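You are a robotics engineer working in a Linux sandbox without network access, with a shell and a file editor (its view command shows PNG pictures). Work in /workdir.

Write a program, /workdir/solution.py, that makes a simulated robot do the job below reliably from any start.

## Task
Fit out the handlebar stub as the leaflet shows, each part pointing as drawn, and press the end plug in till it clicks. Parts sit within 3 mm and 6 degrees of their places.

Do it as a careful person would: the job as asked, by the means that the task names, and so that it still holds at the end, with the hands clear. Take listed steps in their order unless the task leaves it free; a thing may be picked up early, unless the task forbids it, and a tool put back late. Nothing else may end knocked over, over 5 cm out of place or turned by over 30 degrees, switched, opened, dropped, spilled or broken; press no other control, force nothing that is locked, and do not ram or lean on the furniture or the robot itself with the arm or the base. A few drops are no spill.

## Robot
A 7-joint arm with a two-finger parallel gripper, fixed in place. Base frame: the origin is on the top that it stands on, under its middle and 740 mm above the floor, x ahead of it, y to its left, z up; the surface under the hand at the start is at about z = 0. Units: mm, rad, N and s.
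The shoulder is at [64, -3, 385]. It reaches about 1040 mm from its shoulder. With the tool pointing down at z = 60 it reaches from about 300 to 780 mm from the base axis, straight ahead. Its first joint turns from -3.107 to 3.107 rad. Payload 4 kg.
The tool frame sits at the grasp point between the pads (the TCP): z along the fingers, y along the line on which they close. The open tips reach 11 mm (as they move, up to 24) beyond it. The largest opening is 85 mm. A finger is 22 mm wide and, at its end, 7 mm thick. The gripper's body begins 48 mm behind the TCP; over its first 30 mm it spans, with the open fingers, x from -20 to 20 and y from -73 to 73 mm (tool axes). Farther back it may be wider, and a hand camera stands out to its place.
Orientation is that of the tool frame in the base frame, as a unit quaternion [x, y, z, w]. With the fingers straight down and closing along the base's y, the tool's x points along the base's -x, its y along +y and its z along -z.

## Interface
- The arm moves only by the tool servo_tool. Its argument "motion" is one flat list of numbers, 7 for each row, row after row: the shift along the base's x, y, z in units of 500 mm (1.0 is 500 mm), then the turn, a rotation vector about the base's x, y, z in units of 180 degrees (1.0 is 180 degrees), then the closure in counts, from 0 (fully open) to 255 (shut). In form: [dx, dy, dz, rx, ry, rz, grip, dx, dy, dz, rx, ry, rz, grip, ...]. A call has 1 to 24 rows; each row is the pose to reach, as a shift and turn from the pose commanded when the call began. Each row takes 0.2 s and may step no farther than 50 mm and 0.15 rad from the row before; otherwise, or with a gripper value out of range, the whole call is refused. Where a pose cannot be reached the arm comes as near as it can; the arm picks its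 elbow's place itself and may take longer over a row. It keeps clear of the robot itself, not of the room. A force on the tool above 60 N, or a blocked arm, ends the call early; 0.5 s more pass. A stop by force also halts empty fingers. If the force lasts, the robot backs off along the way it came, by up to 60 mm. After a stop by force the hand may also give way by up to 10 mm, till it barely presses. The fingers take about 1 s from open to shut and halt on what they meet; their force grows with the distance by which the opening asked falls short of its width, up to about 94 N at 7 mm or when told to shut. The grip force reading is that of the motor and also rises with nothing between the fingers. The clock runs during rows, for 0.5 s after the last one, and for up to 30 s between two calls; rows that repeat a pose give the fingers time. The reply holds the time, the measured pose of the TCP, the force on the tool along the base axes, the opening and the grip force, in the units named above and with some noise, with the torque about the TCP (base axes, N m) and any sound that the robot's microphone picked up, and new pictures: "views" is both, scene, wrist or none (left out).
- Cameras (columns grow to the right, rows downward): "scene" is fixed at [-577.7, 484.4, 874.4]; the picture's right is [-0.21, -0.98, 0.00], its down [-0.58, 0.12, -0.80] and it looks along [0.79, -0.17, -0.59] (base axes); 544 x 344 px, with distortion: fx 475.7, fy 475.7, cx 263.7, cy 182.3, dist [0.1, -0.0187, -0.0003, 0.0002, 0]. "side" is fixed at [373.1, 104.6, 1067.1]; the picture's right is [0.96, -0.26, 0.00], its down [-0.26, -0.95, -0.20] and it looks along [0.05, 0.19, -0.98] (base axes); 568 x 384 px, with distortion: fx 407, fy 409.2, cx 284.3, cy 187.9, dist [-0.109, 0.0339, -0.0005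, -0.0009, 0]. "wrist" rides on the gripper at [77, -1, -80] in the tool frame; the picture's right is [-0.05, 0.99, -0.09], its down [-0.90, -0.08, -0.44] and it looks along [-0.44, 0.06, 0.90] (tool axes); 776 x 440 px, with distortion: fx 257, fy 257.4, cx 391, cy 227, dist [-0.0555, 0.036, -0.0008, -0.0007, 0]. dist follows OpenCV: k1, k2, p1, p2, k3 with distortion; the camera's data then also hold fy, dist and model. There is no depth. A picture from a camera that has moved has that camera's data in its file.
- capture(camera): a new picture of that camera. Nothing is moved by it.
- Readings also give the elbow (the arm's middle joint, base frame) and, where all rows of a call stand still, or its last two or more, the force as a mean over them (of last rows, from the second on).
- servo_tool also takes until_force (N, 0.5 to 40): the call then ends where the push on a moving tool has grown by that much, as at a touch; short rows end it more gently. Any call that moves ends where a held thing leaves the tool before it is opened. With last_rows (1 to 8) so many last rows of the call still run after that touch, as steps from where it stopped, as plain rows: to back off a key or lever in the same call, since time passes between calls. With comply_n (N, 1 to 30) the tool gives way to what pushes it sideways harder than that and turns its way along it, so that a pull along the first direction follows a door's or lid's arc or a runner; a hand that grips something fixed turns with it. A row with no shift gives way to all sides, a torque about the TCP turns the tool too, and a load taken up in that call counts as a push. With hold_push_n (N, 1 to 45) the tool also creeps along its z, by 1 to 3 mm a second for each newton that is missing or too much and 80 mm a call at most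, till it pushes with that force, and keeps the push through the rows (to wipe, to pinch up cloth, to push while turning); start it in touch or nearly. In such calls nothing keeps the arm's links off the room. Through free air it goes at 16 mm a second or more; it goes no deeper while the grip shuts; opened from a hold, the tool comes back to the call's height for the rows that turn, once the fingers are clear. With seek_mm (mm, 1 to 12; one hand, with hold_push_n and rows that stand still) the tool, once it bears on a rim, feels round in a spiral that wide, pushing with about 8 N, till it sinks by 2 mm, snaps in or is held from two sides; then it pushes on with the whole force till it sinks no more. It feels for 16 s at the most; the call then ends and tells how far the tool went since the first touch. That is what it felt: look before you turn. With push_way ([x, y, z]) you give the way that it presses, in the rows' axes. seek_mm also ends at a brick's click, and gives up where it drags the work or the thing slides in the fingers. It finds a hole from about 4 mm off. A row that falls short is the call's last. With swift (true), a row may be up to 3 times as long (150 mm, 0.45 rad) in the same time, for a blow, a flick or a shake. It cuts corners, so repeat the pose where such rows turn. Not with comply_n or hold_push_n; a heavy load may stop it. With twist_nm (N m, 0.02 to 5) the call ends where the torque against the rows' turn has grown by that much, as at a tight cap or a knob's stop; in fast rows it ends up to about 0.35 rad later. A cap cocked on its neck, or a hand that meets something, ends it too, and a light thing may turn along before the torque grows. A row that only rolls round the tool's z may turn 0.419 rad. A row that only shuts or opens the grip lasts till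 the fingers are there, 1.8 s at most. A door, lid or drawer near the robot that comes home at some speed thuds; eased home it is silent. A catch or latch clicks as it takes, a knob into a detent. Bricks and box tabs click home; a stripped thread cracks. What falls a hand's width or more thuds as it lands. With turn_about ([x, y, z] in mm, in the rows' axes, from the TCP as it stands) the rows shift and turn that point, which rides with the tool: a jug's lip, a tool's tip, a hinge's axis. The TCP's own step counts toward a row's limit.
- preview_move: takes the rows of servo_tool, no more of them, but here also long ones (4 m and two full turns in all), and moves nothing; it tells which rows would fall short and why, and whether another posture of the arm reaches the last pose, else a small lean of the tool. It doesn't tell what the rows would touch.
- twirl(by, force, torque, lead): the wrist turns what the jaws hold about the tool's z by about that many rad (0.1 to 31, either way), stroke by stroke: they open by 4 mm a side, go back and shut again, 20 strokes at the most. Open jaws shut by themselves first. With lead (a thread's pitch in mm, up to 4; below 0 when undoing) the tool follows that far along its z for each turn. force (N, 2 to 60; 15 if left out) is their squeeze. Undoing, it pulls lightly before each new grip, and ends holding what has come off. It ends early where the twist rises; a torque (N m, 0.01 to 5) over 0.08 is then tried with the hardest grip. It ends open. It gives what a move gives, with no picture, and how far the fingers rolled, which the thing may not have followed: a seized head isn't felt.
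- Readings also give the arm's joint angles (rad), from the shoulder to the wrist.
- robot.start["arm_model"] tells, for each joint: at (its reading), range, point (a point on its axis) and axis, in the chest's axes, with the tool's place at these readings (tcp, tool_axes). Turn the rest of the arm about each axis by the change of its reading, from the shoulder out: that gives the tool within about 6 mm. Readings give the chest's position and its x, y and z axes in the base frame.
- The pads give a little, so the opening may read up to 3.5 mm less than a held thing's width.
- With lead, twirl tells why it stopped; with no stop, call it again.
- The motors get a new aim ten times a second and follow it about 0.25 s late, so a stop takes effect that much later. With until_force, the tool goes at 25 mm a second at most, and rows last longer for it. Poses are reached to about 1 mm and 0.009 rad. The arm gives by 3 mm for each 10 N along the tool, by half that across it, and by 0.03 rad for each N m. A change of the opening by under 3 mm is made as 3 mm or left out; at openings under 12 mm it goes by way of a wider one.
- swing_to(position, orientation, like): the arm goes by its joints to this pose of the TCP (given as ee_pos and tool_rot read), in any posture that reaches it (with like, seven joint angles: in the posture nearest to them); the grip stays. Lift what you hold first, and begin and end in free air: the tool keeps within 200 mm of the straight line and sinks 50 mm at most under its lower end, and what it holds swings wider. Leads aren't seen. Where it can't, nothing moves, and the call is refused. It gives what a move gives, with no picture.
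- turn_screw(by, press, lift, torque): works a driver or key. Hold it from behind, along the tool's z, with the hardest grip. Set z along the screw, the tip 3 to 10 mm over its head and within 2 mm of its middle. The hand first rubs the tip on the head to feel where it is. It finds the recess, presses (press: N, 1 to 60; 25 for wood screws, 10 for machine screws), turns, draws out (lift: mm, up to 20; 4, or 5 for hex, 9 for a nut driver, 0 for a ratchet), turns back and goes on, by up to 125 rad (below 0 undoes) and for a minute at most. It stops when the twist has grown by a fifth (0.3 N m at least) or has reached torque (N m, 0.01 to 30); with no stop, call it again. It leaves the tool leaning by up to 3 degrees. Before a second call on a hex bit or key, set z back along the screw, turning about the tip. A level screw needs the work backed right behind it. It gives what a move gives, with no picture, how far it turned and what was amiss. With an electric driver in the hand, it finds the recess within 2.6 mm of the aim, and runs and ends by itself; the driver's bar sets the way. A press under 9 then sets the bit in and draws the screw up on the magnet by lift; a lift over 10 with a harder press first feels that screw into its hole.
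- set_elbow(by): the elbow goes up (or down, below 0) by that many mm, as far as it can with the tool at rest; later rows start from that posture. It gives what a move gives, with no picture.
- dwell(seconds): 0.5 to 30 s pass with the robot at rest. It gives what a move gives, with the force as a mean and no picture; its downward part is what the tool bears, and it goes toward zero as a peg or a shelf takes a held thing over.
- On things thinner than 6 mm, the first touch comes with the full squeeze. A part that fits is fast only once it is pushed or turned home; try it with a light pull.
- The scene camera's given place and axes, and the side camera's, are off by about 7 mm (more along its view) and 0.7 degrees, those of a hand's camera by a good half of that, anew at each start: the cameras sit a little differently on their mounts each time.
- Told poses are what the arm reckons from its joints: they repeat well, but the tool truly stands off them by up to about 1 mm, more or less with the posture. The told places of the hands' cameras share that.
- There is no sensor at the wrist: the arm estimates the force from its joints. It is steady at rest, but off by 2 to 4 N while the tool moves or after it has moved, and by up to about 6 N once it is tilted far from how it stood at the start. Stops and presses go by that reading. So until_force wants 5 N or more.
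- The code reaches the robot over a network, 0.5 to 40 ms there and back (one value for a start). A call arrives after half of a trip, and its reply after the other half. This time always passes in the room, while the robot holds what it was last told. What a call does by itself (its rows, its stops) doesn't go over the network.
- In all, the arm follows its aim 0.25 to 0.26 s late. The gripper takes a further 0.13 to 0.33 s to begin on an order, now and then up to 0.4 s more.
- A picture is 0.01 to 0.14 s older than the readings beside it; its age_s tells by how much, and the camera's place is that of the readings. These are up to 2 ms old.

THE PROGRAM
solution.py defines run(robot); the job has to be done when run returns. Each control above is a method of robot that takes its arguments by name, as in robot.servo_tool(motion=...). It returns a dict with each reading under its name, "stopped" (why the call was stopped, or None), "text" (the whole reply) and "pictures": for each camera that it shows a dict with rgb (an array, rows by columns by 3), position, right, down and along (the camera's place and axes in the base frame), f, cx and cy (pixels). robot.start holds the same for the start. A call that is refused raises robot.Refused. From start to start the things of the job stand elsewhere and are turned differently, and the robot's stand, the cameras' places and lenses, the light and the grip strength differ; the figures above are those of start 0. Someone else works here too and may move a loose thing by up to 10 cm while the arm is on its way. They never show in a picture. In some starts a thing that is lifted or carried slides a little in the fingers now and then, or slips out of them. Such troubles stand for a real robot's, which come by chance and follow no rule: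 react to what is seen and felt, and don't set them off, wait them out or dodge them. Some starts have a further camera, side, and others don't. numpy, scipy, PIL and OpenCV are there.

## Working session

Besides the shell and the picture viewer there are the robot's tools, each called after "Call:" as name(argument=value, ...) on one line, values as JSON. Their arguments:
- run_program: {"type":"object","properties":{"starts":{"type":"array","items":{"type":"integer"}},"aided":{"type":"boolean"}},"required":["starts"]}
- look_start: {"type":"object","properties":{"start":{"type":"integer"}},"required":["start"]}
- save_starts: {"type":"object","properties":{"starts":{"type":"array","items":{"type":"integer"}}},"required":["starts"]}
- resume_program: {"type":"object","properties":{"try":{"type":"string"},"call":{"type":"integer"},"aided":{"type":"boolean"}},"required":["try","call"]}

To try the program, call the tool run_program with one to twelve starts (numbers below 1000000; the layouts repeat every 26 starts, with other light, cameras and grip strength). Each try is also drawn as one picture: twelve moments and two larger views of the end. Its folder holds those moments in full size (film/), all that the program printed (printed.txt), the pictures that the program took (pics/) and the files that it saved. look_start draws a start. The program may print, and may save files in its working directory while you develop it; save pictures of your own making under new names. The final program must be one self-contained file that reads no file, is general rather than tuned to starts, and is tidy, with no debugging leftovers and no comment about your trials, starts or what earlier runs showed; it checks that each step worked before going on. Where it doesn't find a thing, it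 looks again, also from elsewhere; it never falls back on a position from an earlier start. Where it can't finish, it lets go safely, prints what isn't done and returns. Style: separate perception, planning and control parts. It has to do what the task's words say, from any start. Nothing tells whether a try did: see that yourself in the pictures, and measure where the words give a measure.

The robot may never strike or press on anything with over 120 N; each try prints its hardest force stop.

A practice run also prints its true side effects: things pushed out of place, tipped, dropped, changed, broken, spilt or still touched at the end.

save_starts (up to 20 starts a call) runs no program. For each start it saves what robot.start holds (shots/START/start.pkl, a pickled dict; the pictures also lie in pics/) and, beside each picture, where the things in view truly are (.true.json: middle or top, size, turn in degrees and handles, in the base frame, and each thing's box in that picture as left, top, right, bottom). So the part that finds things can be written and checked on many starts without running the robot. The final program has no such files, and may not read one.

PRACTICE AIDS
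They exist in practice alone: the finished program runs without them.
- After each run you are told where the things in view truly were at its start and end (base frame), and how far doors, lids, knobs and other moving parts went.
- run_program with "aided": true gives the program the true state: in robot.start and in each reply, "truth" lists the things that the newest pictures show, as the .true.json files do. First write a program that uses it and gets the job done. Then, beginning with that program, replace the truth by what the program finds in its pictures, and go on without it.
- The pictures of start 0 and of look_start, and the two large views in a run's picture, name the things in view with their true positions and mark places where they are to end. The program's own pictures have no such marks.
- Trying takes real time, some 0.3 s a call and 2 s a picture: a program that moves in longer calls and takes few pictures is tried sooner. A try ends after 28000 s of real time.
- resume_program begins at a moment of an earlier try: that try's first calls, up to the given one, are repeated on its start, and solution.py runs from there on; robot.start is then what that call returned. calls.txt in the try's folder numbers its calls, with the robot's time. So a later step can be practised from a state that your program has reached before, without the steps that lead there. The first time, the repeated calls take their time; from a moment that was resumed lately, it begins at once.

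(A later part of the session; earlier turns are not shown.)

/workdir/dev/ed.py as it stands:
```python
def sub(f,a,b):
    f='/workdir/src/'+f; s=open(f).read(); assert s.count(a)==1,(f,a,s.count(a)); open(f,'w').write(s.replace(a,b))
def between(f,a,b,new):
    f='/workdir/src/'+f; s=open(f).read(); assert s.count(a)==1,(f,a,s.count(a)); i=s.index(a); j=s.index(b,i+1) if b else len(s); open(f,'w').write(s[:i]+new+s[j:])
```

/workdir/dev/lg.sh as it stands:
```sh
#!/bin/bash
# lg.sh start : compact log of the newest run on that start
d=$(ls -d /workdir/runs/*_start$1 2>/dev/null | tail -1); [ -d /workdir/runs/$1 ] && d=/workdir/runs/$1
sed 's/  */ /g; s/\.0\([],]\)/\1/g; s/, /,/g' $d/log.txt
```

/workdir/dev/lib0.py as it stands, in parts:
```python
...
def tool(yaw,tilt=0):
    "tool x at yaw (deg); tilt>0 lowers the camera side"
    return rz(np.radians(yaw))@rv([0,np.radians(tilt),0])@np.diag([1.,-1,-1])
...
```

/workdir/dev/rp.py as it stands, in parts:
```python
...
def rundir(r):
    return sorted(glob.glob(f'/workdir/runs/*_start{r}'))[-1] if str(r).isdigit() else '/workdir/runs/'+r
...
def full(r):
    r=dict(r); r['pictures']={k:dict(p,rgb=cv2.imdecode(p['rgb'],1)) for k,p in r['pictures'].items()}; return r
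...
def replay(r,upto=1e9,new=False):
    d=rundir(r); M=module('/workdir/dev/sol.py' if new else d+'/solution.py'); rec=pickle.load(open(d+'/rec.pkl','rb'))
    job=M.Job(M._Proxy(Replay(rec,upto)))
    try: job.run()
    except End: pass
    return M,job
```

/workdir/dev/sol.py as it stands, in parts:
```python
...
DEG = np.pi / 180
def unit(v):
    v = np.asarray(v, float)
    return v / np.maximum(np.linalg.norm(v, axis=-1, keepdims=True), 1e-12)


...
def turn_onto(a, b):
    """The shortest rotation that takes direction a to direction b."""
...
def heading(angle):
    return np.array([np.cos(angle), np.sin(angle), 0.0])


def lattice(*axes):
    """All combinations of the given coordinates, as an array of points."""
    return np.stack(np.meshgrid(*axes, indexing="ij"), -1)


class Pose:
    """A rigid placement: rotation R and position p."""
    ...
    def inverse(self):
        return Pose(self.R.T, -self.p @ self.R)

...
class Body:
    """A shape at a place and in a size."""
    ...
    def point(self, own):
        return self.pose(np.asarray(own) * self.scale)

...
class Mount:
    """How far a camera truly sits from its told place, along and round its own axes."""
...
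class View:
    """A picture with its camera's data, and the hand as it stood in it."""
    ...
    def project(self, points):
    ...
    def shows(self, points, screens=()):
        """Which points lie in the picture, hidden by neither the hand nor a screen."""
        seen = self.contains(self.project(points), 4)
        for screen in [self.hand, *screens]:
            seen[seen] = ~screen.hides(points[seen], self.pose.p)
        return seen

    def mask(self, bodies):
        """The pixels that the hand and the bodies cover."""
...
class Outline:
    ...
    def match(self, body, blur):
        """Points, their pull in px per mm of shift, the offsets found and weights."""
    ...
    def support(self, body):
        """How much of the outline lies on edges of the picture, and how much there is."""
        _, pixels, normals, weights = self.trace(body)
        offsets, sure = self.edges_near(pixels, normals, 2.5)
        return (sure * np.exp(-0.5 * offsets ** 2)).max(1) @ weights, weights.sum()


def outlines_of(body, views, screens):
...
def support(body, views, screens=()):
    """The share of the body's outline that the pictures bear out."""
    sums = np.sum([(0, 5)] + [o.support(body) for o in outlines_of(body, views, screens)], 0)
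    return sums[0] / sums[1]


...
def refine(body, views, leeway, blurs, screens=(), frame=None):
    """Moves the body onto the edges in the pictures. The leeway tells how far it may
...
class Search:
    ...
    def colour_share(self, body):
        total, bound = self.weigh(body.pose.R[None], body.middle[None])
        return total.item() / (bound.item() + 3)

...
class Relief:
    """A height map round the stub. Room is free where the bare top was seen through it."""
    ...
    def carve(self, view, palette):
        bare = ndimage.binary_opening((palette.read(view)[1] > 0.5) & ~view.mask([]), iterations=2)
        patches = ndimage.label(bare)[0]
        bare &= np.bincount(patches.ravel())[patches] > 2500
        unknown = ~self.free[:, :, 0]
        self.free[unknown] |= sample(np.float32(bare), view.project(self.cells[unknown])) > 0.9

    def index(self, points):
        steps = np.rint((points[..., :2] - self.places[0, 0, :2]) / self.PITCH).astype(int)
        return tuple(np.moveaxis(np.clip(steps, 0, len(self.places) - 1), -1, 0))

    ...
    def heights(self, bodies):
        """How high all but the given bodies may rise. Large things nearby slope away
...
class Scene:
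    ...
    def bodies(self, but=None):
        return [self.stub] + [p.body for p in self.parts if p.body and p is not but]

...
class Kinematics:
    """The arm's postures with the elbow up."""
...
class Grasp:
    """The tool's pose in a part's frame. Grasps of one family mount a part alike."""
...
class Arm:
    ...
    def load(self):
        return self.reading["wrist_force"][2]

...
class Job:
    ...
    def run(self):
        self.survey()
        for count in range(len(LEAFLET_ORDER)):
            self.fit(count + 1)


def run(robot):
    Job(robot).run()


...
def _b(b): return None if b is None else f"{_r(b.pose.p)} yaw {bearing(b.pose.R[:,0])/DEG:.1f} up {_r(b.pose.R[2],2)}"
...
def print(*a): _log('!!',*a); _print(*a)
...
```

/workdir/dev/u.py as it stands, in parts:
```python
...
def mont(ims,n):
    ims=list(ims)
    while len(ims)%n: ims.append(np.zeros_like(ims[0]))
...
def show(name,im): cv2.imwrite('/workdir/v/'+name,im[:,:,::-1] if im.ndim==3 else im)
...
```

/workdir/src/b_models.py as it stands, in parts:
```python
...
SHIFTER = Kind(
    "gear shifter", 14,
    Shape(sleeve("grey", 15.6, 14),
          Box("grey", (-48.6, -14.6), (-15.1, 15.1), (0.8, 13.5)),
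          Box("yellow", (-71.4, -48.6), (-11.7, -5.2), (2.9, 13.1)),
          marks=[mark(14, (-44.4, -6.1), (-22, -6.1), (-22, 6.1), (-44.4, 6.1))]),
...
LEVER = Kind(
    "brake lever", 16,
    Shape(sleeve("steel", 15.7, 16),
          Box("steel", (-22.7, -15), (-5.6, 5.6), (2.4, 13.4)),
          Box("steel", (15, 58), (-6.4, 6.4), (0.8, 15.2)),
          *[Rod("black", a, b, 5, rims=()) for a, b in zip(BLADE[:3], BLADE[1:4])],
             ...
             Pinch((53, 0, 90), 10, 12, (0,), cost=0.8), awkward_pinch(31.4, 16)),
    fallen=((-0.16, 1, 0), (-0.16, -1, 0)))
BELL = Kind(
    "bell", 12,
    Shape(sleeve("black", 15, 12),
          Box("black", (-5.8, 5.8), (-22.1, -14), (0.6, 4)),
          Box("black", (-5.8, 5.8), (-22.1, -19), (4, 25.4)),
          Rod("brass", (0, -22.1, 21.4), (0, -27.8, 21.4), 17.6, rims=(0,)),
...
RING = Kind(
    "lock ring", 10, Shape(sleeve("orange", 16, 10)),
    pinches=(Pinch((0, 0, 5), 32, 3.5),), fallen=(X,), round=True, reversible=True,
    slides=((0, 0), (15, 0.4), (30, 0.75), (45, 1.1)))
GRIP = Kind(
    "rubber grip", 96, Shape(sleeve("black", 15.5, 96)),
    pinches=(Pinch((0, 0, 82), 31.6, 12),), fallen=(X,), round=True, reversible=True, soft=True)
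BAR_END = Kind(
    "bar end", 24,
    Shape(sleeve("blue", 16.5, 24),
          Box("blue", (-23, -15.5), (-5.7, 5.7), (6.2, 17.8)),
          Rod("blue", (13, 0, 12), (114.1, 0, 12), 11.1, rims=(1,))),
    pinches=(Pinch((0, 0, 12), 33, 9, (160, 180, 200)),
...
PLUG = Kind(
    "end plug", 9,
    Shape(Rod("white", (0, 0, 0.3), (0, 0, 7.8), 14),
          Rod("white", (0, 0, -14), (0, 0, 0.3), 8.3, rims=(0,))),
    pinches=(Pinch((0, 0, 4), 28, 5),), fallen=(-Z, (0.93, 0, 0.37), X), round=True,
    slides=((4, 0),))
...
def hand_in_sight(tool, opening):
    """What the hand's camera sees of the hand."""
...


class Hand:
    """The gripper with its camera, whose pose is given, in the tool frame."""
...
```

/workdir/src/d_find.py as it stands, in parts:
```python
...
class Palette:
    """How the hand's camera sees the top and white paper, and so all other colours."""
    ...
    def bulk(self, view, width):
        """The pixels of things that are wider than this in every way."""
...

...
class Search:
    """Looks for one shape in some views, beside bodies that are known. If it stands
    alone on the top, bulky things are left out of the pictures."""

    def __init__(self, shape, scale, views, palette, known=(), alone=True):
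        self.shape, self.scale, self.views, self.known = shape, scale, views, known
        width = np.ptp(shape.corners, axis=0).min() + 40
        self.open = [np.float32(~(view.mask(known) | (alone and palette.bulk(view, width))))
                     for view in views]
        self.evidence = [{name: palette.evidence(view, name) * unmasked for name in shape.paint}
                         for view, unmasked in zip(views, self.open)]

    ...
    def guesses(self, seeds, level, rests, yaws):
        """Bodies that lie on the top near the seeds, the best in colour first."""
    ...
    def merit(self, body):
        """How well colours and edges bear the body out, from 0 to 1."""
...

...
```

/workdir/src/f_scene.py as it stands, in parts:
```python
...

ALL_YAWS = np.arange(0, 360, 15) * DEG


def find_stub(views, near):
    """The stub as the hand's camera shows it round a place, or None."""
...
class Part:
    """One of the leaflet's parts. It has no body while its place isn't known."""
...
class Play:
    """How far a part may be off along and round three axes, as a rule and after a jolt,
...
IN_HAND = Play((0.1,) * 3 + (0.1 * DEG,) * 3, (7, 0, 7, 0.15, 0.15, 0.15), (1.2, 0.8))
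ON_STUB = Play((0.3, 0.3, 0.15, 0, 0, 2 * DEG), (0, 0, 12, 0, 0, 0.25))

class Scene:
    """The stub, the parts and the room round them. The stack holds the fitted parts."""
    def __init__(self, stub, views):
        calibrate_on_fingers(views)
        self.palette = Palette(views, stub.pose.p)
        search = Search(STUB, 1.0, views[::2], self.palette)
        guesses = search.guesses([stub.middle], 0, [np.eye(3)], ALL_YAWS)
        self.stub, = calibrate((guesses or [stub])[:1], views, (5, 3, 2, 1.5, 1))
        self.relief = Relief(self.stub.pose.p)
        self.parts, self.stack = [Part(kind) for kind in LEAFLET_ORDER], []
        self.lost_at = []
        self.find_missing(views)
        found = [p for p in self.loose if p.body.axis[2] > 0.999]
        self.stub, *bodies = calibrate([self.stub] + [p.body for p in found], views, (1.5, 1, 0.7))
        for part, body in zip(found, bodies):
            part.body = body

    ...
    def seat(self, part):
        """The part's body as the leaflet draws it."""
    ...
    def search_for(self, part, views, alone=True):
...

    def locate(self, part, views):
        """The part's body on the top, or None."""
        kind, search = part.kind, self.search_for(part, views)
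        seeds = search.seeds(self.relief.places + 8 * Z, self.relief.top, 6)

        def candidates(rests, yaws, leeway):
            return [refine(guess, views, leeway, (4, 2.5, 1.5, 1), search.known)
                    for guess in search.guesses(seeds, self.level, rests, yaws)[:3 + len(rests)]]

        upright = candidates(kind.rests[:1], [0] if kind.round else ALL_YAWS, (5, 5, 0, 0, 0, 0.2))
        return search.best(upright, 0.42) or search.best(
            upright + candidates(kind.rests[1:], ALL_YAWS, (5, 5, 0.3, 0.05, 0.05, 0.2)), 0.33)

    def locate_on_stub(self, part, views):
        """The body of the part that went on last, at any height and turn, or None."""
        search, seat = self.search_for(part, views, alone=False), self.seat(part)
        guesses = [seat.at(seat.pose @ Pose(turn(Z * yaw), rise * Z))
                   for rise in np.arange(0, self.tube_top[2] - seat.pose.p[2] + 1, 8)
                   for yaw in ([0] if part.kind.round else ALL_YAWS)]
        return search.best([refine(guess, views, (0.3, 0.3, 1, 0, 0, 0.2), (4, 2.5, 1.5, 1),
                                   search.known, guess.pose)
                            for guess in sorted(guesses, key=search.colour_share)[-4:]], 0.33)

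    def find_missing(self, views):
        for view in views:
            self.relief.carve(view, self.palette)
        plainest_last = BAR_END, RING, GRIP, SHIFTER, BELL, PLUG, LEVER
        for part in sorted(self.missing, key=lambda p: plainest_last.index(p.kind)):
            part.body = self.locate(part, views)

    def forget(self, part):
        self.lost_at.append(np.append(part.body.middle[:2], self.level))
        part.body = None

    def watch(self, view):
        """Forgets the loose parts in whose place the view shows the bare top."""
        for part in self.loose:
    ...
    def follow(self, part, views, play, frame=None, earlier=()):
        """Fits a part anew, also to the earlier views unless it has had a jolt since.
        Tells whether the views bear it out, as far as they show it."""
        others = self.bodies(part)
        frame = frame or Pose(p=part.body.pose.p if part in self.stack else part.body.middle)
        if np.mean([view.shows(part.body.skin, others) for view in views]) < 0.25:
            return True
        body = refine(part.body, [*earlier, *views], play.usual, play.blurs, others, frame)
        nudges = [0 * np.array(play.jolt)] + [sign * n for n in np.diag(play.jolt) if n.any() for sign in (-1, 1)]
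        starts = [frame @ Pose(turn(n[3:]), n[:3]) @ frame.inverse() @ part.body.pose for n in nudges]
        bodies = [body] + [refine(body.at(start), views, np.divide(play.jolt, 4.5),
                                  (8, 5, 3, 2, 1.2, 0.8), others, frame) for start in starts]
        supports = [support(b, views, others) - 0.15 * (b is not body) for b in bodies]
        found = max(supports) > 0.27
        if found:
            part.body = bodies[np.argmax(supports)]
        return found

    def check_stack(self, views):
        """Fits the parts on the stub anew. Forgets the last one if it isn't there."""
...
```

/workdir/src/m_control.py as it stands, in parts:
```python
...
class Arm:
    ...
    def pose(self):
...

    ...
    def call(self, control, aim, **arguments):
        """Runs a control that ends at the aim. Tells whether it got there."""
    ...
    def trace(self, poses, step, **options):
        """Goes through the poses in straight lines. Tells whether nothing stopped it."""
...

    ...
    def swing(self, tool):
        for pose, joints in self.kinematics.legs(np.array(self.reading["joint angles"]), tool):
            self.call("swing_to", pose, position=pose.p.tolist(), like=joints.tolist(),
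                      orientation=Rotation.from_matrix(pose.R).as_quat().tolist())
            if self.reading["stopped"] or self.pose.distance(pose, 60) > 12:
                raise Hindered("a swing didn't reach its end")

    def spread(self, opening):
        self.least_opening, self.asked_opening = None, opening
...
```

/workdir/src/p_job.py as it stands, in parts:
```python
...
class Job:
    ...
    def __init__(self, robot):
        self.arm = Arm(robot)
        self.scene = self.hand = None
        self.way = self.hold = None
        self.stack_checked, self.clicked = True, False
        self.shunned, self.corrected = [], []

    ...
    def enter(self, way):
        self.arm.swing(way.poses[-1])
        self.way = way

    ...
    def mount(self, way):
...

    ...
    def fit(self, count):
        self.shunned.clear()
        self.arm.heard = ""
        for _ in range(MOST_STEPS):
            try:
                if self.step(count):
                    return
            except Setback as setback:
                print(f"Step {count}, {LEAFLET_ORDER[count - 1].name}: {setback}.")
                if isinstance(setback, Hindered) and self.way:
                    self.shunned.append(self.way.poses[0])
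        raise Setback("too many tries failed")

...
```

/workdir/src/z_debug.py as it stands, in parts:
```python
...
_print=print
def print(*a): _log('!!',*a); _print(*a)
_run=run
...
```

```bash
cd /workdir && sed -i "s/^def print(\*a): _log('!!',\*a); _print(\*a)/def print(*a): _log('!!',*a)/" src/z_debug.py && dev/lg.sh 0 | grep -E "PLAN|!!|scene|follow|locate|forget|STRAI|REF" | sed -n 9,42p | cut -c1-200; echo; dev/lg.sh 3 | grep -B5 -m1 REFUSED | cut -c1-200
```

```text
scene [370.7,319.8,-1.1] yaw 5.3 up [0,0,1] 0.946 top 194.2 mount [-3,1.8,12.8] 15s
PLAN gear shifter stub [((-34,0,7),25,180,0) open 47 n2 c0.50 at [448,243,-1] tilt 0] [((-34,0,7),25,180,0) open 38 n2 c0.20 at [371,320,20] tilt 0] 1.9s
 follow top gear shifter d [0.1,0.2,0.1] rot [0,-0,0] sup 0.60>0.61 | err [2.8,-1.4,-1.5] yaw 0.3 tilt 0/0
 follow top gear shifter d [0,0.1,0.2] rot [0,-0,0.1] sup 0.55>0.56 | err [2.9,-1.2,-1.3] yaw 0.3 tilt 0/0
 follow top gear shifter d [-0,-0.3,0.8] rot [0,-0,-0] sup 0.39>0.46 | err [2.8,-1.6,-0.5] yaw 0.3 tilt 0/0
 follow top gear shifter d [-0.1,-0.3,0.4] rot [-0,0,-0.1] sup 0.48>0.49 | err [2.8,-1.8,-0.1] yaw 0.3 tilt 0/0
 follow hand gear shifter d [-0.1,0.1,-0] rot [0,0,0.1] sup 0.46>0.49 | err [0.3,0.8,-0] yaw 0.1 tilt 0/0
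 follow hand gear shifter d [0,-0.2,0] rot [0,0.1,-0] sup 0.45>0.50 | err [-0.1,1,0.4] yaw 0.5 tilt 0/0
 follow hand gear shifter d [0.1,-0,0.1] rot [0,0.1,0] sup 0.49>0.49 | err [0.3,0.2,0.5] yaw 0.5 tilt 0/0
 follow stub gear shifter d [-0.1,0,-0] rot [0,-0,0.5] sup 0.41>0.41 off -0.0 0.5 merit 0.54 | err [0.6,-0.2,-0.7] yaw -0.2 tilt 0/3
PLAN brake lever stub [((53,0,90),-10,180,0) open 27 n2 c0.00 at [471,459,-1] tilt 0] [((53,0,90),-10,180,0) open 18 n2 c0.20 at [371,320,33] tilt 0] 0.2s
 follow top brake lever d [0.2,0,0] rot [-0,0,-0.2] sup 0.72>0.72 | err [-2.2,0.7,-1.3] yaw -0.3 tilt 0/0
 follow top brake lever d [0.1,0.3,0.1] rot [-0,0,0.1] sup 0.70>0.75 | err [-2,1,-1.2] yaw -0.2 tilt 0/0
 follow top brake lever d [0,-0.2,0.3] rot [0,0,0] sup 0.70>0.71 | err [-2,0.9,-0.9] yaw -0.2 tilt 0/0
 follow top brake lever d [0,-0,0.7] rot [0,0,0.1] sup 0.66>0.67 | err [-1.9,0.8,-0.3] yaw -0.1 tilt 0/0
 follow hand brake lever d [0.3,-0.3,-0.1] rot [0.1,0.2,-0.1] sup 0.53>0.57 | err [0.4,-2.2,0.3] yaw 0.4 tilt 0/0
 follow hand brake lever d [0.3,-0,-0.1] rot [-0,0.1,-0.1] sup 0.56>0.58 | err [0.3,-2.3,-0.7] yaw 0.5 tilt 0/0
 follow hand brake lever d [-0,-0,-0.1] rot [-0,0,-0.1] sup 0.63>0.64 | err [-0.4,-1.9,0.2] yaw 0.4 tilt 0/0
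 follow stub gear shifter d [-0.2,0,0] rot [-0,0,0.2] sup 0.42>0.42 off 0.0 0.7 merit 0.55 | err [0.4,-0.3,-1.7] yaw 0.0 tilt 0/0
 follow stub brake lever d [0.6,-0,-0] rot [-0,0,1.8] sup 0.34>0.38 off -0.0 1.8 merit 0.24 | err [-1.4,-2.2,-1.2] yaw 2.1 tilt 0/2
 locate on stub brake lever None 0.7s 
 forget brake lever
 locate brake lever None None 3.1s 
 locate brake lever None None 3.4s 
 locate brake lever None None 3.1s 
 locate brake lever [-23.2,213.5,10.8] yaw 84.8 up [-0.17,0.98,0.14] 0.35 2.0s | err [-364.6,-92.5,-72.3] yaw 79.8 tilt 82/2
PLAN NONE 7.2s
 forget brake lever
!! Step 2,brake lever: the hand has no way to it.
 REFUSED swing_to it found no way there; nothing moved
 locate brake lever None None 0.6s 
 locate brake lever None None 3.1s 
 locate brake lever [-52,262,-1.2] yaw 90.2 up [-0,0,1] 0.35 3.0s | err [-444,-40.2,-35.3] yaw 85.2 tilt 0/2
PLAN brake lever stub [((53,0,90),-10,180,0) open 27 n2 c0.48 at [-52,262,-1] tilt 0] [((53,0,90),-10,180,0) open 18 n2 c0.20 at [371,320,33] tilt 0] 0.1s

 #45 122s servo 1r [0,0,0] -> [791.8,339.1,21] F [3,-0,0] w 51.1 0.0 PIC 
 follow top gear shifter d [-0.4,0.3,0.4] rot [0,0,0] sup 0.30>0.34 | err [-1.8,-5.6,0] yaw -0.3 tilt 0/0
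 #46 125s servo 3r [0,0,0] -> [791.8,339.1,21.1] F [3,-0,0] w 32.8 47.2 
 #47 130s servo 21r [-6.4,-4.8,290.9] -> [785.1,334.8,311.6] F [1,-2,-1] w 32.8 47.4 
 set_down [((0,0,7.0),35,200,0.8) open 51 n2 c0.00 at [730,209,-6] tilt 0]
 REFUSED swing_to it found no way there; nothing moved
```

```bash
cd /workdir && for s in 1 2; do dev/lg.sh $s | grep -m1 -B3 -A400 "left the tool" | grep -E "PLAN|!!|scene|follow|locate|forget|STRAI|REF|left|set_d" | head -$((s==1?18:52)) | cut -c1-200; echo; done
```

```text
 follow top brake lever d [-0,-0.1,0.7] rot [-0,-0,-0.1] sup 0.65>0.68 | err [0.7,-0.9,0.2] yaw 0.1 tilt 0/0
 #103 248s servo 20r [0.1,0.1,282] -> [753.4,87.7,328.4] F [-0,0,-1] w 2.0 0.1 thud stopped in row 17: the held thing left the tool; the commanded pose is now the measured one 
!! Step 2,brake lever: it slipped out of the fingers.
 forget brake lever
 follow stub gear shifter d [-0.2,0,-0.1] rot [0,-0,-0.1] sup 0.55>0.56 off -0.1 0.1 merit 0.59 | err [-0,0.5,-0.3] yaw -0.3 tilt 0/2
 locate brake lever [151.3,246.2,-7] yaw -126.6 up [-0,-0,1] 0.37 3.0s | err [-424.2,82.2,11] yaw 52.4 tilt 0/86
PLAN brake lever SHIFT [((0,0,8.0),25,200,0) open 50 n2 c3.44 at [151,246,-7] tilt 0] [((0,0,8.0),25,200,0) open 50 n2 c0.00 at [566,-20,-7] tilt 0] 3.9s
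 forget brake lever
!! Step 2,brake lever: things aren't where they were.
 locate brake lever None None 0.6s 
 locate brake lever None None 2.7s 
 locate brake lever None None 2.7s 
 locate brake lever None None 3.0s 
 locate brake lever [464.5,494.6,-7] yaw 90.8 up [0,-0,1] 0.38 2.2s | err [-99.5,367.9,11] yaw -90.2 tilt 0/86
PLAN NONE 2.8s
 forget brake lever
!! Step 2,brake lever: the hand has no way to it.
 locate brake lever [186.1,214.7,8.8] yaw -141.5 up [-0.14,-0.99,0] 0.41 2.4s | err [-387.4,12.6,-27.2] yaw 37.5 tilt 90/86

 #80 189s swing -> [405.6,224.9,402.8] F [-1,-1,-2] w 3.9 0.1 thud the held thing left the tool; the commanded pose is now the measured one 
!! Step 2,brake lever: it slipped out of the fingers.
 forget brake lever
 follow stub gear shifter d [-0,0,-0] rot [0,-0,-0] sup 0.54>0.54 off -0.0 -0.6 merit 0.60 | err [0.6,0.5,-0.4] yaw 0.2 tilt 0/3
 locate brake lever [622.9,319.3,6.9] yaw 166.6 up [-0.15,0.99,-0.01] 0.68 2.9s | err [-8.1,0.5,2.8] yaw 0.6 tilt 90/92
PLAN brake lever SHIFT [[47,4,51] w10 lean 15 open 28 n3 c1.08 at [623,319,7] tilt 90] [[47,4,51] w10 lean -75 open 28 n3 c1.51 at [579,22,-10] tilt 0] 10.5s
 forget lock ring
 follow lying brake lever d [-0.1,-0.8,0] rot [-0.1,0.1,-0.2] sup 0.62>0.64 | err [-8.2,-0.3,2.8] yaw 0.5 tilt 91/92
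!! Step 2,brake lever: things aren't where they were.
 locate lock ring [507.6,353.7,-9.7] yaw 0.0 up [-0,-0,1] 0.77 0.2s | err [-0.4,-0.3,-0.5] yaw 0.0 tilt 0/0
PLAN brake lever SHIFT [[47,4,51] w10 lean 15 open 28 n3 c1.08 at [623,318,7] tilt 91] [[47,4,51] w10 lean -76 open 28 n3 c1.51 at [579,22,-10] tilt 0] 4.3s
 follow lying brake lever d [-0.2,-0.2,-0] rot [0.1,-0,-0.1] sup 0.63>0.63 | err [-8.4,-0.5,2.8] yaw 0.4 tilt 90/92
 follow lying brake lever d [0,0.2,0.6] rot [-0.5,0,0.1] sup 0.57>0.58 | err [-8.3,-0.3,3.4] yaw 0.6 tilt 91/92
 follow lying brake lever d [0.2,0.6,0.8] rot [-0.8,0.9,0.1] sup 0.58>0.63 | err [-8.2,0.2,3.7] yaw 0.8 tilt 92/92
 follow lying brake lever d [0.1,0.1,0.2] rot [0,0.8,-0.2] sup 0.56>0.62 | err [-8.1,0.3,4.2] yaw 0.6 tilt 92/92
 set_down [[47,4,51] w10 lean -76 open 28 n3 c1.51 at [579,22,-10] tilt 0]
 follow hand brake lever d [-1.6,-0.6,-2.1] rot [2.6,-3.8,0.1] sup 0.32>0.66 | err [0.7,2.8,-0] yaw -0.8 tilt 4/4
!! Step 2,brake lever: it slid in the fingers.
 set_down [[47,3,51] w10 lean -79 open 28 n3 c1.73 at [361,60,-10] tilt 0]
 follow hand brake lever d [-0.7,0.2,-2.6] rot [1.5,-4.1,-0.3] sup 0.35>0.71 | err [-0.4,2.1,-1.1] yaw -0.9 tilt 4/4
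!! Step 2,brake lever: it slid in the fingers.
 set_down [[47,3,51] w10 lean -84 open 28 n3 c1.69 at [361,60,-10] tilt 0]
 follow hand brake lever d [0.1,0,0.1] rot [0,0,-0] sup 0.70>0.73 | err [-0.9,-0.7,-0.2] yaw -0.0 tilt 0/0
PLAN brake lever stub [((53,0,90),-10,180,0) open 28 n2 c0.53 at [361,60,-9] tilt 0] [((53,0,90),-10,180,0) open 19 n2 c0.20 at [400,304,28] tilt 0] 0.1s
 follow top brake lever d [-0.5,-0.9,-0] rot [-0,-0,0.5] sup 0.74>0.78 | err [-0.9,-1.8,0.2] yaw 0.4 tilt 0/0
 follow top brake lever d [0.1,0.2,0] rot [-0,-0,-0.1] sup 0.77>0.77 | err [-0.7,-1.7,0.2] yaw 0.3 tilt 0/0
 follow top brake lever d [0,-0,0.1] rot [-0,-0,0] sup 0.77>0.77 | err [-0.7,-1.7,0.3] yaw 0.3 tilt 0/0
 follow top brake lever d [-0.1,-0.1,0.2] rot [-0,-0,0.1] sup 0.72>0.73 | err [-0.8,-1.7,0.5] yaw 0.4 tilt 0/0
 follow hand brake lever d [0.2,-0.1,-0.1] rot [0,0.1,-0] sup 0.59>0.60 | err [-0.4,-1.8,0.7] yaw -0.3 tilt 0/0
 follow hand brake lever d [0.1,0.1,-0] rot [-0,0.1,0] sup 0.63>0.64 | err [-0,-1.4,0.6] yaw -0.3 tilt 0/0
 follow hand brake lever d [0.1,-0.1,-0] rot [0,0,-0] sup 0.65>0.64 | err [0.2,-1.4,0] yaw -0.3 tilt 0/0
 follow stub gear shifter d [-0.1,0,0] rot [0,-0,0.1] sup 0.55>0.55 off -0.0 -0.5 merit 0.62 | err [-0.5,0.5,-1.4] yaw 0.3 tilt 0/0
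 follow stub brake lever d [0.5,0.1,-0] rot [-0,0,1.3] sup 0.40>0.43 off -0.0 1.3 merit 0.23 | err [-2.6,-1.3,-1.1] yaw 1.0 tilt 0/2
 locate on stub brake lever None 0.8s 
 forget brake lever
 locate brake lever None None 3.1s 
 locate brake lever None None 2.8s 
 locate brake lever None None 3.2s 
 locate brake lever [877.6,255.3,-3.4] yaw 91.7 up [-0.08,0.95,0.3] 0.39 1.6s | err [502.8,-25.4,-78.8] yaw 87.7 tilt 72/2
PLAN NONE 1.6s
 forget brake lever
!! Step 2,brake lever: the hand has no way to it.
 locate brake lever [-44.2,279.9,8.1] yaw 178.2 up [-0.2,0.98,0] 0.4 3.2s | err [-487.1,30.5,-77] yaw 174.2 tilt 90/2
PLAN NONE 5.2s
 forget brake lever
!! Step 2,brake lever: the hand has no way to it.
 REFUSED swing_to it found no way there; nothing moved
 REFUSED swing_to it found no way there; nothing moved
 REFUSED swing_to it found no way there; nothing moved
 locate brake lever None None 2.8s 
 locate brake lever None None 2.8s 
 locate brake lever [871.5,353.8,-3.4] yaw 93.3 up [-0.08,0.95,0.3] 0.34 2.3s | err [495.7,74.5,-78.9] yaw 89.3 tilt 73/2
```

```bash
cd /workdir/dev && cat > ov.py <<'EOF'
"""ov.py run upto n : overlays of the last n views of the replay with all known bodies"""
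from rp import *
import os
def overlay(M,v,bodies,focus,n=400,pad=12):
    uv=v.project(focus); c=(uv.min(0)+uv.max(0))/2; h=min((uv.max(0)-uv.min(0)).max()/2+pad,300); k=n/(2*h); o=c-h
    im=cv2.warpAffine((255*(v.rgb/255.)**0.7).astype(np.uint8),np.array([[k,0,-o[0]*k],[0,k,-o[1]*k]]),(n,n),flags=cv2.INTER_CUBIC)
    for b,scr in bodies:
      for O in M.outlines_of(b,[v],scr):
        for p in (v.project(b.point(O.points))-o)*k: cv2.circle(im,(int(p[0]*16),int(p[1]*16)),8,(0,255,0),-1,cv2.LINE_AA,4)
    return im
def views(M,run,idx,mount):
    rec=[r for r in pickle.load(open(rundir(run)+'/rec.pkl','rb')) if not isinstance(r[2],str)]; out=[]
    for i in idx:
        r=full(rec[i][2])
        if r['pictures']: out.append(M.View(r['pictures']['wrist'],mount,M.hand_in_sight(M.Pose(M.Rotation.from_quat(r['tool_rot']).as_matrix(),r['ee_pos']),r['grip_width']))); out[-1].truth=r.get('truth'); out[-1].n=i
    return out
EOF
./lg.sh 0 | grep -B3 -m1 "follow stub brake" | cut -c1-60; ./lg.sh 1 | grep -B1 -m2 "locate brake" | cut -c1-60; python - <<'EOF'
from ov import *
import subprocess,re
def idx(s,pat,k=1):
    L=subprocess.run(['./lg.sh',str(s)],capture_output=True,text=True).stdout.split('\n'); n=0
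    for l in L:
        m=re.match(r' #(\d+)',l)
        if m: n=int(m.group(1))
        if pat in l:
            k-=1
            if k==0: return n
n=idx(0,'follow stub brake'); M,job=replay(0,n-1); sc=job.scene; V=views(M,0,range(n-12,n+1),job.arm.mount)[-3:]
b=sc.stack[-1].body; ims=[overlay(M,v,[(b,sc.bodies(sc.stack[-1]))],np.vstack([b.corners,sc.stub.corners])) for v in V]
n=idx(1,'locate brake',2); M,job=replay(1,n-1); V=views(M,1,range(n-12,n+1),job.arm.mount)[-3:]
ims+=[overlay(M,v,[],np.array([564,148,20])+M.lattice((-70,70),(-70,70),(0,)).reshape(-1,3)) for v in V]
show('a.jpg',mont(ims,3))
EOF
```

```text
 #102 238s swing -> [428,264.3,303.8] F [-1,-0,0] w 84.8 0.0
 #103 238s servo 1r [0,0,0] -> [428.1,264.4,303.9] F [-1,-1,
 follow stub gear shifter d [-0.2,0,0] rot [-0,0,0.2] sup 0.
 follow stub brake lever d [0.6,-0,-0] rot [-0,0,1.8] sup 0.
 locate end plug [591.1,349.9,6.4] yaw -0.0 up [0,-0,1] 0.75
 locate brake lever [802.8,57.5,-8.5] yaw 148.8 up [-0,-0,1]
--
 #133 319s servo 1r [0,0,0] -> [723.8,19.1,323.4] F [-2,-1,2
 locate brake lever [151.3,246.2,-7] yaw -126.6 up [-0,-0,1]
Step 2, brake lever: it slipped out of the fingers.
```

View /workdir/v/a.jpg

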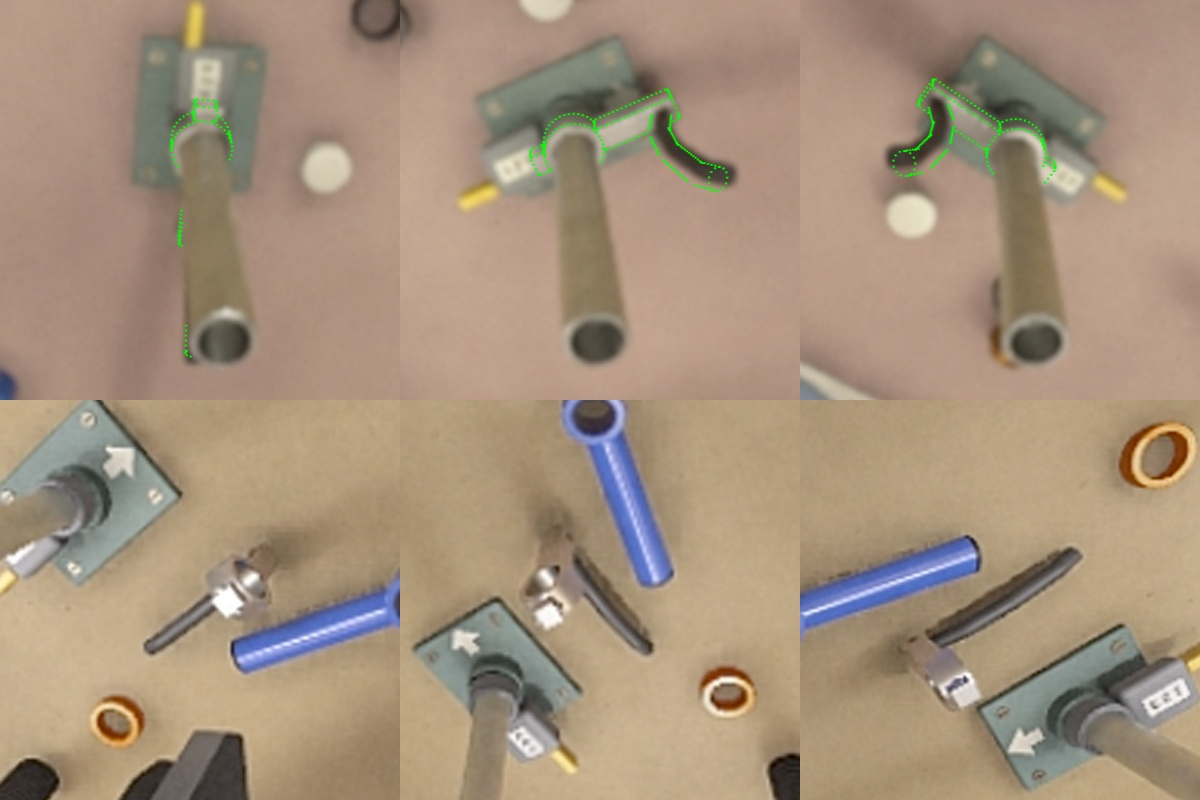

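```bash
cd /workdir && cat > /tmp/e6.py <<'EOF'
import sys; sys.path.insert(0,'/workdir/dev')
from ed import *
sub('d_find.py','''        self.open = [np.float32(~(view.mask(known) | (alone and palette.bulk(view, width))))
                     for view in views]''','''        self.open = [np.float32(~(view.mask(known) | palette.bulk(view, width) if alone else view.mask([])))
                     for view in views]''')
sub('d_find.py','''alone on the top, bulky things are left out''','''alone on the top, these and all bulky things are left out''')
f='f_scene.py'
sub(f,'ON_STUB = Play((0.3, 0.3, 0.15, 0, 0, 2 * DEG), (0, 0, 12, 0, 0, 0.25))','ON_STUB = Play((0.2, 0.2, 0.15, 0.3 * DEG, 0.3 * DEG, 2 * DEG), (0, 0, 12, 0, 0, 0.25))')
sub(f,'np.divide(play.jolt, 4.5),','np.maximum(np.divide(play.jolt, 4.5), play.usual),')
sub(f,'''        self.lost_at = []
''','''        self.lost_at, self.clutter = [], False
''')
between(f,'    def locate(self, part, views):','    def locate_on_stub','''    def locate(self, part, views):
        """The part's body on the top, or None: upright, fallen or leaning on something."""
        kind, search = part.kind, self.search_for(part, views)
        allowed, found = self.relief.top & ~self.clutter, []
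        seeds = search.seeds(self.relief.places + 8 * Z, allowed, 6)
        for ups, count, leeway, least in (([Z], 4, (5, 5, 0, 0, 0, 0.2), 0.55),
                                          (kind.fallen, 8, (5, 5, 0.3, 0.05, 0.05, 0.2), 0.5),
                                          (ALL_DIRECTIONS, 16, (5, 5, 2, 0.2, 0.2, 0.2), 0.4)):
            rests = [turn_onto(unit(up), Z) for up in ups]
            for guess in search.guesses(seeds, self.level, rests, ALL_YAWS)[:count]:
                body = refine(guess, views, leeway, (4, 2.5, 1.5, 1), search.known)
                if allowed[self.relief.index(body.middle)] and self.sight(part, body, views) > 1:
                    found.append(body)
            best = search.best(found, least)
            if best:
                return best
        return None

''')
sub(f,'''    def locate(self, part, views):''','''    def sight(self, part, body, views):
        """How many times over the views show a body of the part."""
        return sum(view.shows(body.skin, self.bodies(part)).mean() for view in views)

    def locate(self, part, views):''')
sub(f,'if np.mean([view.shows(part.body.skin, others) for view in views]) < 0.25:','if self.sight(part, part.body, views) < 0.25:')
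between(f,'    def find_missing(self, views):','    def forget','''    def find_missing(self, views):
        """Looks for the parts that are missing, and for those that seem to have moved."""
        for view in views:
            self.relief.carve(view, self.palette)
        moved = [part for part in self.loose if self.sight(part, part.body, views) > 1.5
                 and support(part.body, views, self.bodies(part)) < 0.35]
        plainest_last = BAR_END, RING, GRIP, SHIFTER, BELL, PLUG, LEVER
        for part in sorted(self.missing + moved, key=lambda p: plainest_last.index(p.kind)):
            part.body = self.locate(part, views) or part.body
        if not self.missing:
            self.clutter = np.isfinite(self.relief.heights(self.bodies()))

''')
sub(f,'self.lost_at, self.clutter = [], False','self.lost_at, self.clutter = [], np.zeros_like(self.relief.nearby)')
sub(f,'''ALL_YAWS = np.arange(0, 360, 15) * DEG
''','''ALL_YAWS = np.arange(0, 360, 15) * DEG
ALL_DIRECTIONS = [np.sqrt(1 - z * z) * heading(2.4 * i) + z * Z
                  for i, z in enumerate(np.linspace(-0.97, 0.97, 36))]
''')
sub(f,'(0.3, 0.3, 1, 0, 0, 0.2), (4, 2.5, 1.5, 1),','(0.2, 0.2, 1, 0.005, 0.005, 0.2), (4, 2.5, 1.5, 1),')
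sub('b_models.py','fallen=((-0.16, 1, 0), (-0.16, -1, 0)))','fallen=((-0.16, 1, 0), (-0.16, -1, 0), (-1, 0, 0.07)))')
sub('m_control.py','''            self.call("swing_to", pose, position=pose.p.tolist(), like=joints.tolist(),
                      orientation=Rotation.from_matrix(pose.R).as_quat().tolist())
''','''            try:
                self.call("swing_to", pose, position=pose.p.tolist(), like=joints.tolist(),
                          orientation=Rotation.from_matrix(pose.R).as_quat().tolist())
            except Hindered:
                self.trace([pose], 20)
''')
sub('p_job.py','''        self.arm.swing(way.poses[-1])
''','''        self.target = way.poses[0]
        self.arm.swing(way.poses[-1])
''')
sub('p_job.py','self.way = self.hold = None','self.target = self.way = self.hold = None')
sub('p_job.py','''and self.way:
                    self.shunned.append(self.way.poses[0])''','''and self.target:
                    self.shunned.append(self.target)''')
EOF
python /tmp/e6.py; ./build.sh; cd dev; cat >> ov.py <<'EOF'
import subprocess,re
def idx(s,pat,k=1):
    L=subprocess.run(['/workdir/dev/lg.sh',str(s)],capture_output=True,text=True).stdout.split('\n'); n=0
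    for l in L:
        m=re.match(r' #(\d+)',l)
        if m: n=int(m.group(1))
        if pat in l:
            k-=1
            if k==0: return n
def convert(job):
    """the replayed job's scene in the classes of the current build"""
    import sol as N
    o=job.scene; K={k.name:k for k in N.LEAFLET_ORDER}; B=lambda b,s:b and N.Body(s,N.Pose(b.pose.R,b.pose.p),b.scale)
    sc=N.Scene.__new__(N.Scene); sc.stub=B(o.stub,N.STUB); sc.parts=[N.Part(K[p.kind.name],B(p.body,K[p.kind.name].shape)) for p in o.parts]
    sc.stack=[sc.parts[o.parts.index(p)] for p in o.stack]; sc.lost_at=[]
    sc.palette=N.Palette.__new__(N.Palette); sc.palette.__dict__.update(o.palette.__dict__); sc.relief=N.Relief.__new__(N.Relief); sc.relief.__dict__.update(o.relief.__dict__)
    sc.clutter=getattr(o,'clutter',None)
    if sc.clutter is None: sc.clutter=np.isfinite(sc.relief.heights(sc.bodies()))
    m=N.Mount(); m.error=job.arm.mount.error
    return N,sc,m
EOF
python - <<'EOF'
from ov import *
import time
for s in (0,2):
    n=idx(s,'follow stub brake'); M,job=replay(s,n-1); N,sc,m=convert(job); V=views(N,s,range(n-12,n+1),m)[-3:]
    N._REC.append(('',{},{'truth':V[-1].truth})); sc.check_stack(V)
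    for p in sc.parts[2:]: print(p.kind.name,round(sc.search_for(p,V,False).merit(sc.seat(p)),2),sc.locate_on_stub(p,V),end='; ')
    print()
n=idx(1,'locate brake',2); M,job=replay(1,n-1); N,sc,m=convert(job); V=views(N,1,range(n-16,n+1),m)[-4:]; N._REC.append(('',{},{'truth':V[-1].truth}))
sc.find_missing(V)
print('\n'.join(l for l in N._LOG if 'on stub' not in l))
EOF
grep -h "locate" ../runs/01[45]*/log.txt | grep -v None | awk '{n=$2" "$3; sub(/\[.*/,"",n); for(i=1;i<=NF;i++) if($i ~ /s$/ && $i ~ /^[0-9]/) {a[n]=a[n]" "$(i-1); break}} END{for(k in a) print k, substr(a[k],1,110)}'
```

```text
bell 0.0 None; lock ring 0.0 None; rubber grip 0.0 None; lock ring 0.0 None; bar end 0.0 None; end plug 0.0 None; 
Step 2, brake lever: it slipped out of the fingers.
Step 2, brake lever: things aren't where they were.
Step 2, brake lever: it slid in the fingers.
Step 2, brake lever: it slid in the fingers.
bell 0.0 None; lock ring 0.0 None; rubber grip 0.0 None; lock ring 0.0 None; bar end 0.0 None; end plug 0.0 None; 
Step 2, brake lever: it slipped out of the fingers.
    follow stub gear shifter  d [-0.1, 0.0, 0.0] rot [-0.0, 0.0, 0.2] sup 0.42>0.42 off 0.0 0.7 merit 0.51  | err [0.5, -0.3, -1.7] yaw 0.0 tilt 0/0
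    follow stub brake lever  d [0.4, -0.0, -0.1] rot [-0.0, 1.3, 0.0] sup 0.33>0.45 off -0.1 0.0 merit 0.52  | err [-0.5, -2.2, -2.3] yaw 0.4 tilt 1/2
    follow stub gear shifter  d [-0.1, 0.0, 0.0] rot [0.0, -0.0, 0.1] sup 0.55>0.55 off -0.0 -0.5 merit 0.55  | err [-0.5, 0.4, -1.4] yaw 0.3 tilt 0/0
    follow stub brake lever  d [0.3, 0.1, -0.0] rot [-0.1, 1.1, 0.3] sup 0.40>0.51 off -0.0 0.3 merit 0.52  | err [-1.6, -1.3, -2.1] yaw 0.1 tilt 1/2
    locate bar end [670.6, 80.1, -7.0] yaw 164.6 up [-0.0, 0.0, 1.0] 0.73 1.1s  | err [-1.2, 0.6, -0.7] yaw -0.4 tilt 0/1
    locate brake lever None None 33.7s 
lock ring  0.62 0.6 0.64 0.61 0.62 0.62 0.62 0.66 0.52 0.72 0.7 0.76 0.67 0.69 0.66 0.62 0.59 0.76 0.73 0.77 0.71 0.67
brake lever  0.57 0.64 0.62 0.56 0.51 0.35 0.35 0.57 0.37 0.38 0.41 0.49 0.41 0.41 0.34 0.44 0.42 0.41 0.33 0.47 0.37 0.41
rubber grip  0.85 0.77 0.77 0.69 0.71 0.88 0.81 0.82
bar end  0.71 0.68 0.67 0.67 0.64 0.72 0.72 0.71
bell   0.6 0.49 0.59 0.48 0.47 0.59 0.67 0.6
end plug  0.74 0.76 0.7 0.75 0.71 0.75 0.71 0.68
gear shifter  0.65 0.61 0.55 0.5 0.54 0.57 0.65 0.63 0.6
```

```bash
cd /workdir/dev; cat >> ov.py <<'EOF'
def state(s,pat,k,nv):
    """scene (current build) just before the k-th log line with pat, and the last nv views"""
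    f=f'/tmp/st_{os.path.basename(rundir(s))}_{pat.replace(" ","")}_{k}.pkl'; n=idx(s,pat,k); import sol as N
    if not os.path.exists(f):
        M,job=replay(s,n-1); o=job.scene; B=lambda b:b and (b.pose.R,b.pose.p); h=job.hold
        pickle.dump(dict(stub=B(o.stub),scale=o.stub.scale,parts=[(p.kind.name,B(p.body)) for p in o.parts],stack=[o.parts.index(p) for p in o.stack],pal=o.palette.__dict__,free=o.relief.free,foot=o.relief.places[90,90],clutter=getattr(o,'clutter',None),mount=job.arm.mount.error,hold=h and (o.parts.index(h.part),h.grasp.tool.R,h.grasp.tool.p,h.grasp.width)),open(f,'wb'))
    D=pickle.load(open(f,'rb')); K={k.name:k for k in N.LEAFLET_ORDER}; B=lambda b,s:b and N.Body(s,N.Pose(*b),D['scale'])
    sc=N.Scene.__new__(N.Scene); sc.stub=B(D['stub'],N.STUB); sc.parts=[N.Part(K[a],B(b,K[a].shape)) for a,b in D['parts']]; sc.stack=[sc.parts[i] for i in D['stack']]; sc.lost_at=[]
    sc.palette=N.Palette.__new__(N.Palette); sc.palette.__dict__.update(D['pal']); sc.relief=N.Relief(D['foot']); sc.relief.free=D['free']
    sc.clutter=np.isfinite(sc.relief.heights(sc.bodies())) if D['clutter'] is None else D['clutter']
    m=N.Mount(); m.error=D['mount']; V=views(N,s,range(max(n-40,1),n+1),m)[-nv:]; N._REC.append(('',{},{'truth':V[-1].truth}))
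    sc.hand=N.Hand(V[0].hand.pose.inverse()@V[0].pose); sc.kin=N.Kinematics(pickle.load(open(rundir(s)+'/rec.pkl','rb'))[0][2])
    h=D['hold']; sc.held=h and (sc.parts[h[0]],N.Grasp(N.Pose(h[1],h[2]),h[3]))
    return N,sc,V
EOF
python - <<'EOF'
from ov import *
N,sc,V=state(1,'locate brake',2,4); p=sc.parts[1]; Z=N.Z
sc.parts[6].body=sc.locate(sc.parts[6],V)
S=sc.search_for(p,V); allowed=sc.relief.top&~sc.clutter
seeds=S.seeds(sc.relief.places+8*Z,allowed,6); print(seeds.round(),[t for t in V[-1].truth if 'lever' in t['name']])
ims=[]
for g in S.guesses(seeds,sc.level,[N.turn_onto(N.unit(u),Z) for u in p.kind.fallen],N.ALL_YAWS)[:8]:
    b=N.refine(g,V,(5,5,0.3,.05,.05,.2),(4,2.5,1.5,1),S.known); print(N._b(b),round(S.colour_share(b),2),round(N.support(b,V,S.known),2),round(sc.sight(p,b,V),1),allowed[sc.relief.index(b.middle)])
for v,e in zip(V,S.evidence): ims+=[cv2.resize(x,(388,220)) for x in (v.rgb,cv2.cvtColor(np.uint8(127+127*e['black']),8),cv2.cvtColor(np.uint8(127+127*e['steel']),8))]
show('a.jpg',mont(ims,3))
EOF
```

```text
Step 2, brake lever: it slipped out of the fingers.
[[546. 151.  -0.]
 [180. 229.  -0.]
 [114. 223.  -0.]
 [330. 469.  -0.]
 [252. 187.  -0.]
 [414. 607.  -0.]] [{'name': 'brake lever', 'centre': [564.0, 148.0, 36.0], 'size': [91.0, 33.0, 108.0], 'yaw': -179.0, 'tilt': 86, 'foot_top_z': [-13.0, 84.0]}]
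[143.2, 220.4, 8.9] yaw 48.7 up [-0.15, 0.99, 0.01] 0.63 0.19 1.0 True
[137.2, 247.9, 14.7] yaw -71.5 up [-0.22, -0.97, -0.14] 0.64 0.2 1.0 True
[168.1, 227.7, 9.1] yaw 133.0 up [-0.15, -0.99, -0.0] 0.65 0.19 1.0 True
[142.1, 256.5, 9.4] yaw -57.6 up [-0.17, 0.99, 0.01] 0.58 0.25 0.9 True
[166.4, 246.2, 10.6] yaw -125.9 up [-0.15, 0.99, -0.05] 0.54 0.23 1.0 True
[164.1, 247.6, 9.4] yaw -126.1 up [-0.18, -0.98, 0.02] 0.23 0.14 0.9 True
[540.4, 137.1, 11.6] yaw 2.7 up [-0.23, -0.97, 0.0] 0.05 0.32 3.7 True
[203.2, 260.3, 53.2] yaw -111.9 up [-1.0, -0.01, 0.05] 0.26 0.22 0.9 True
```

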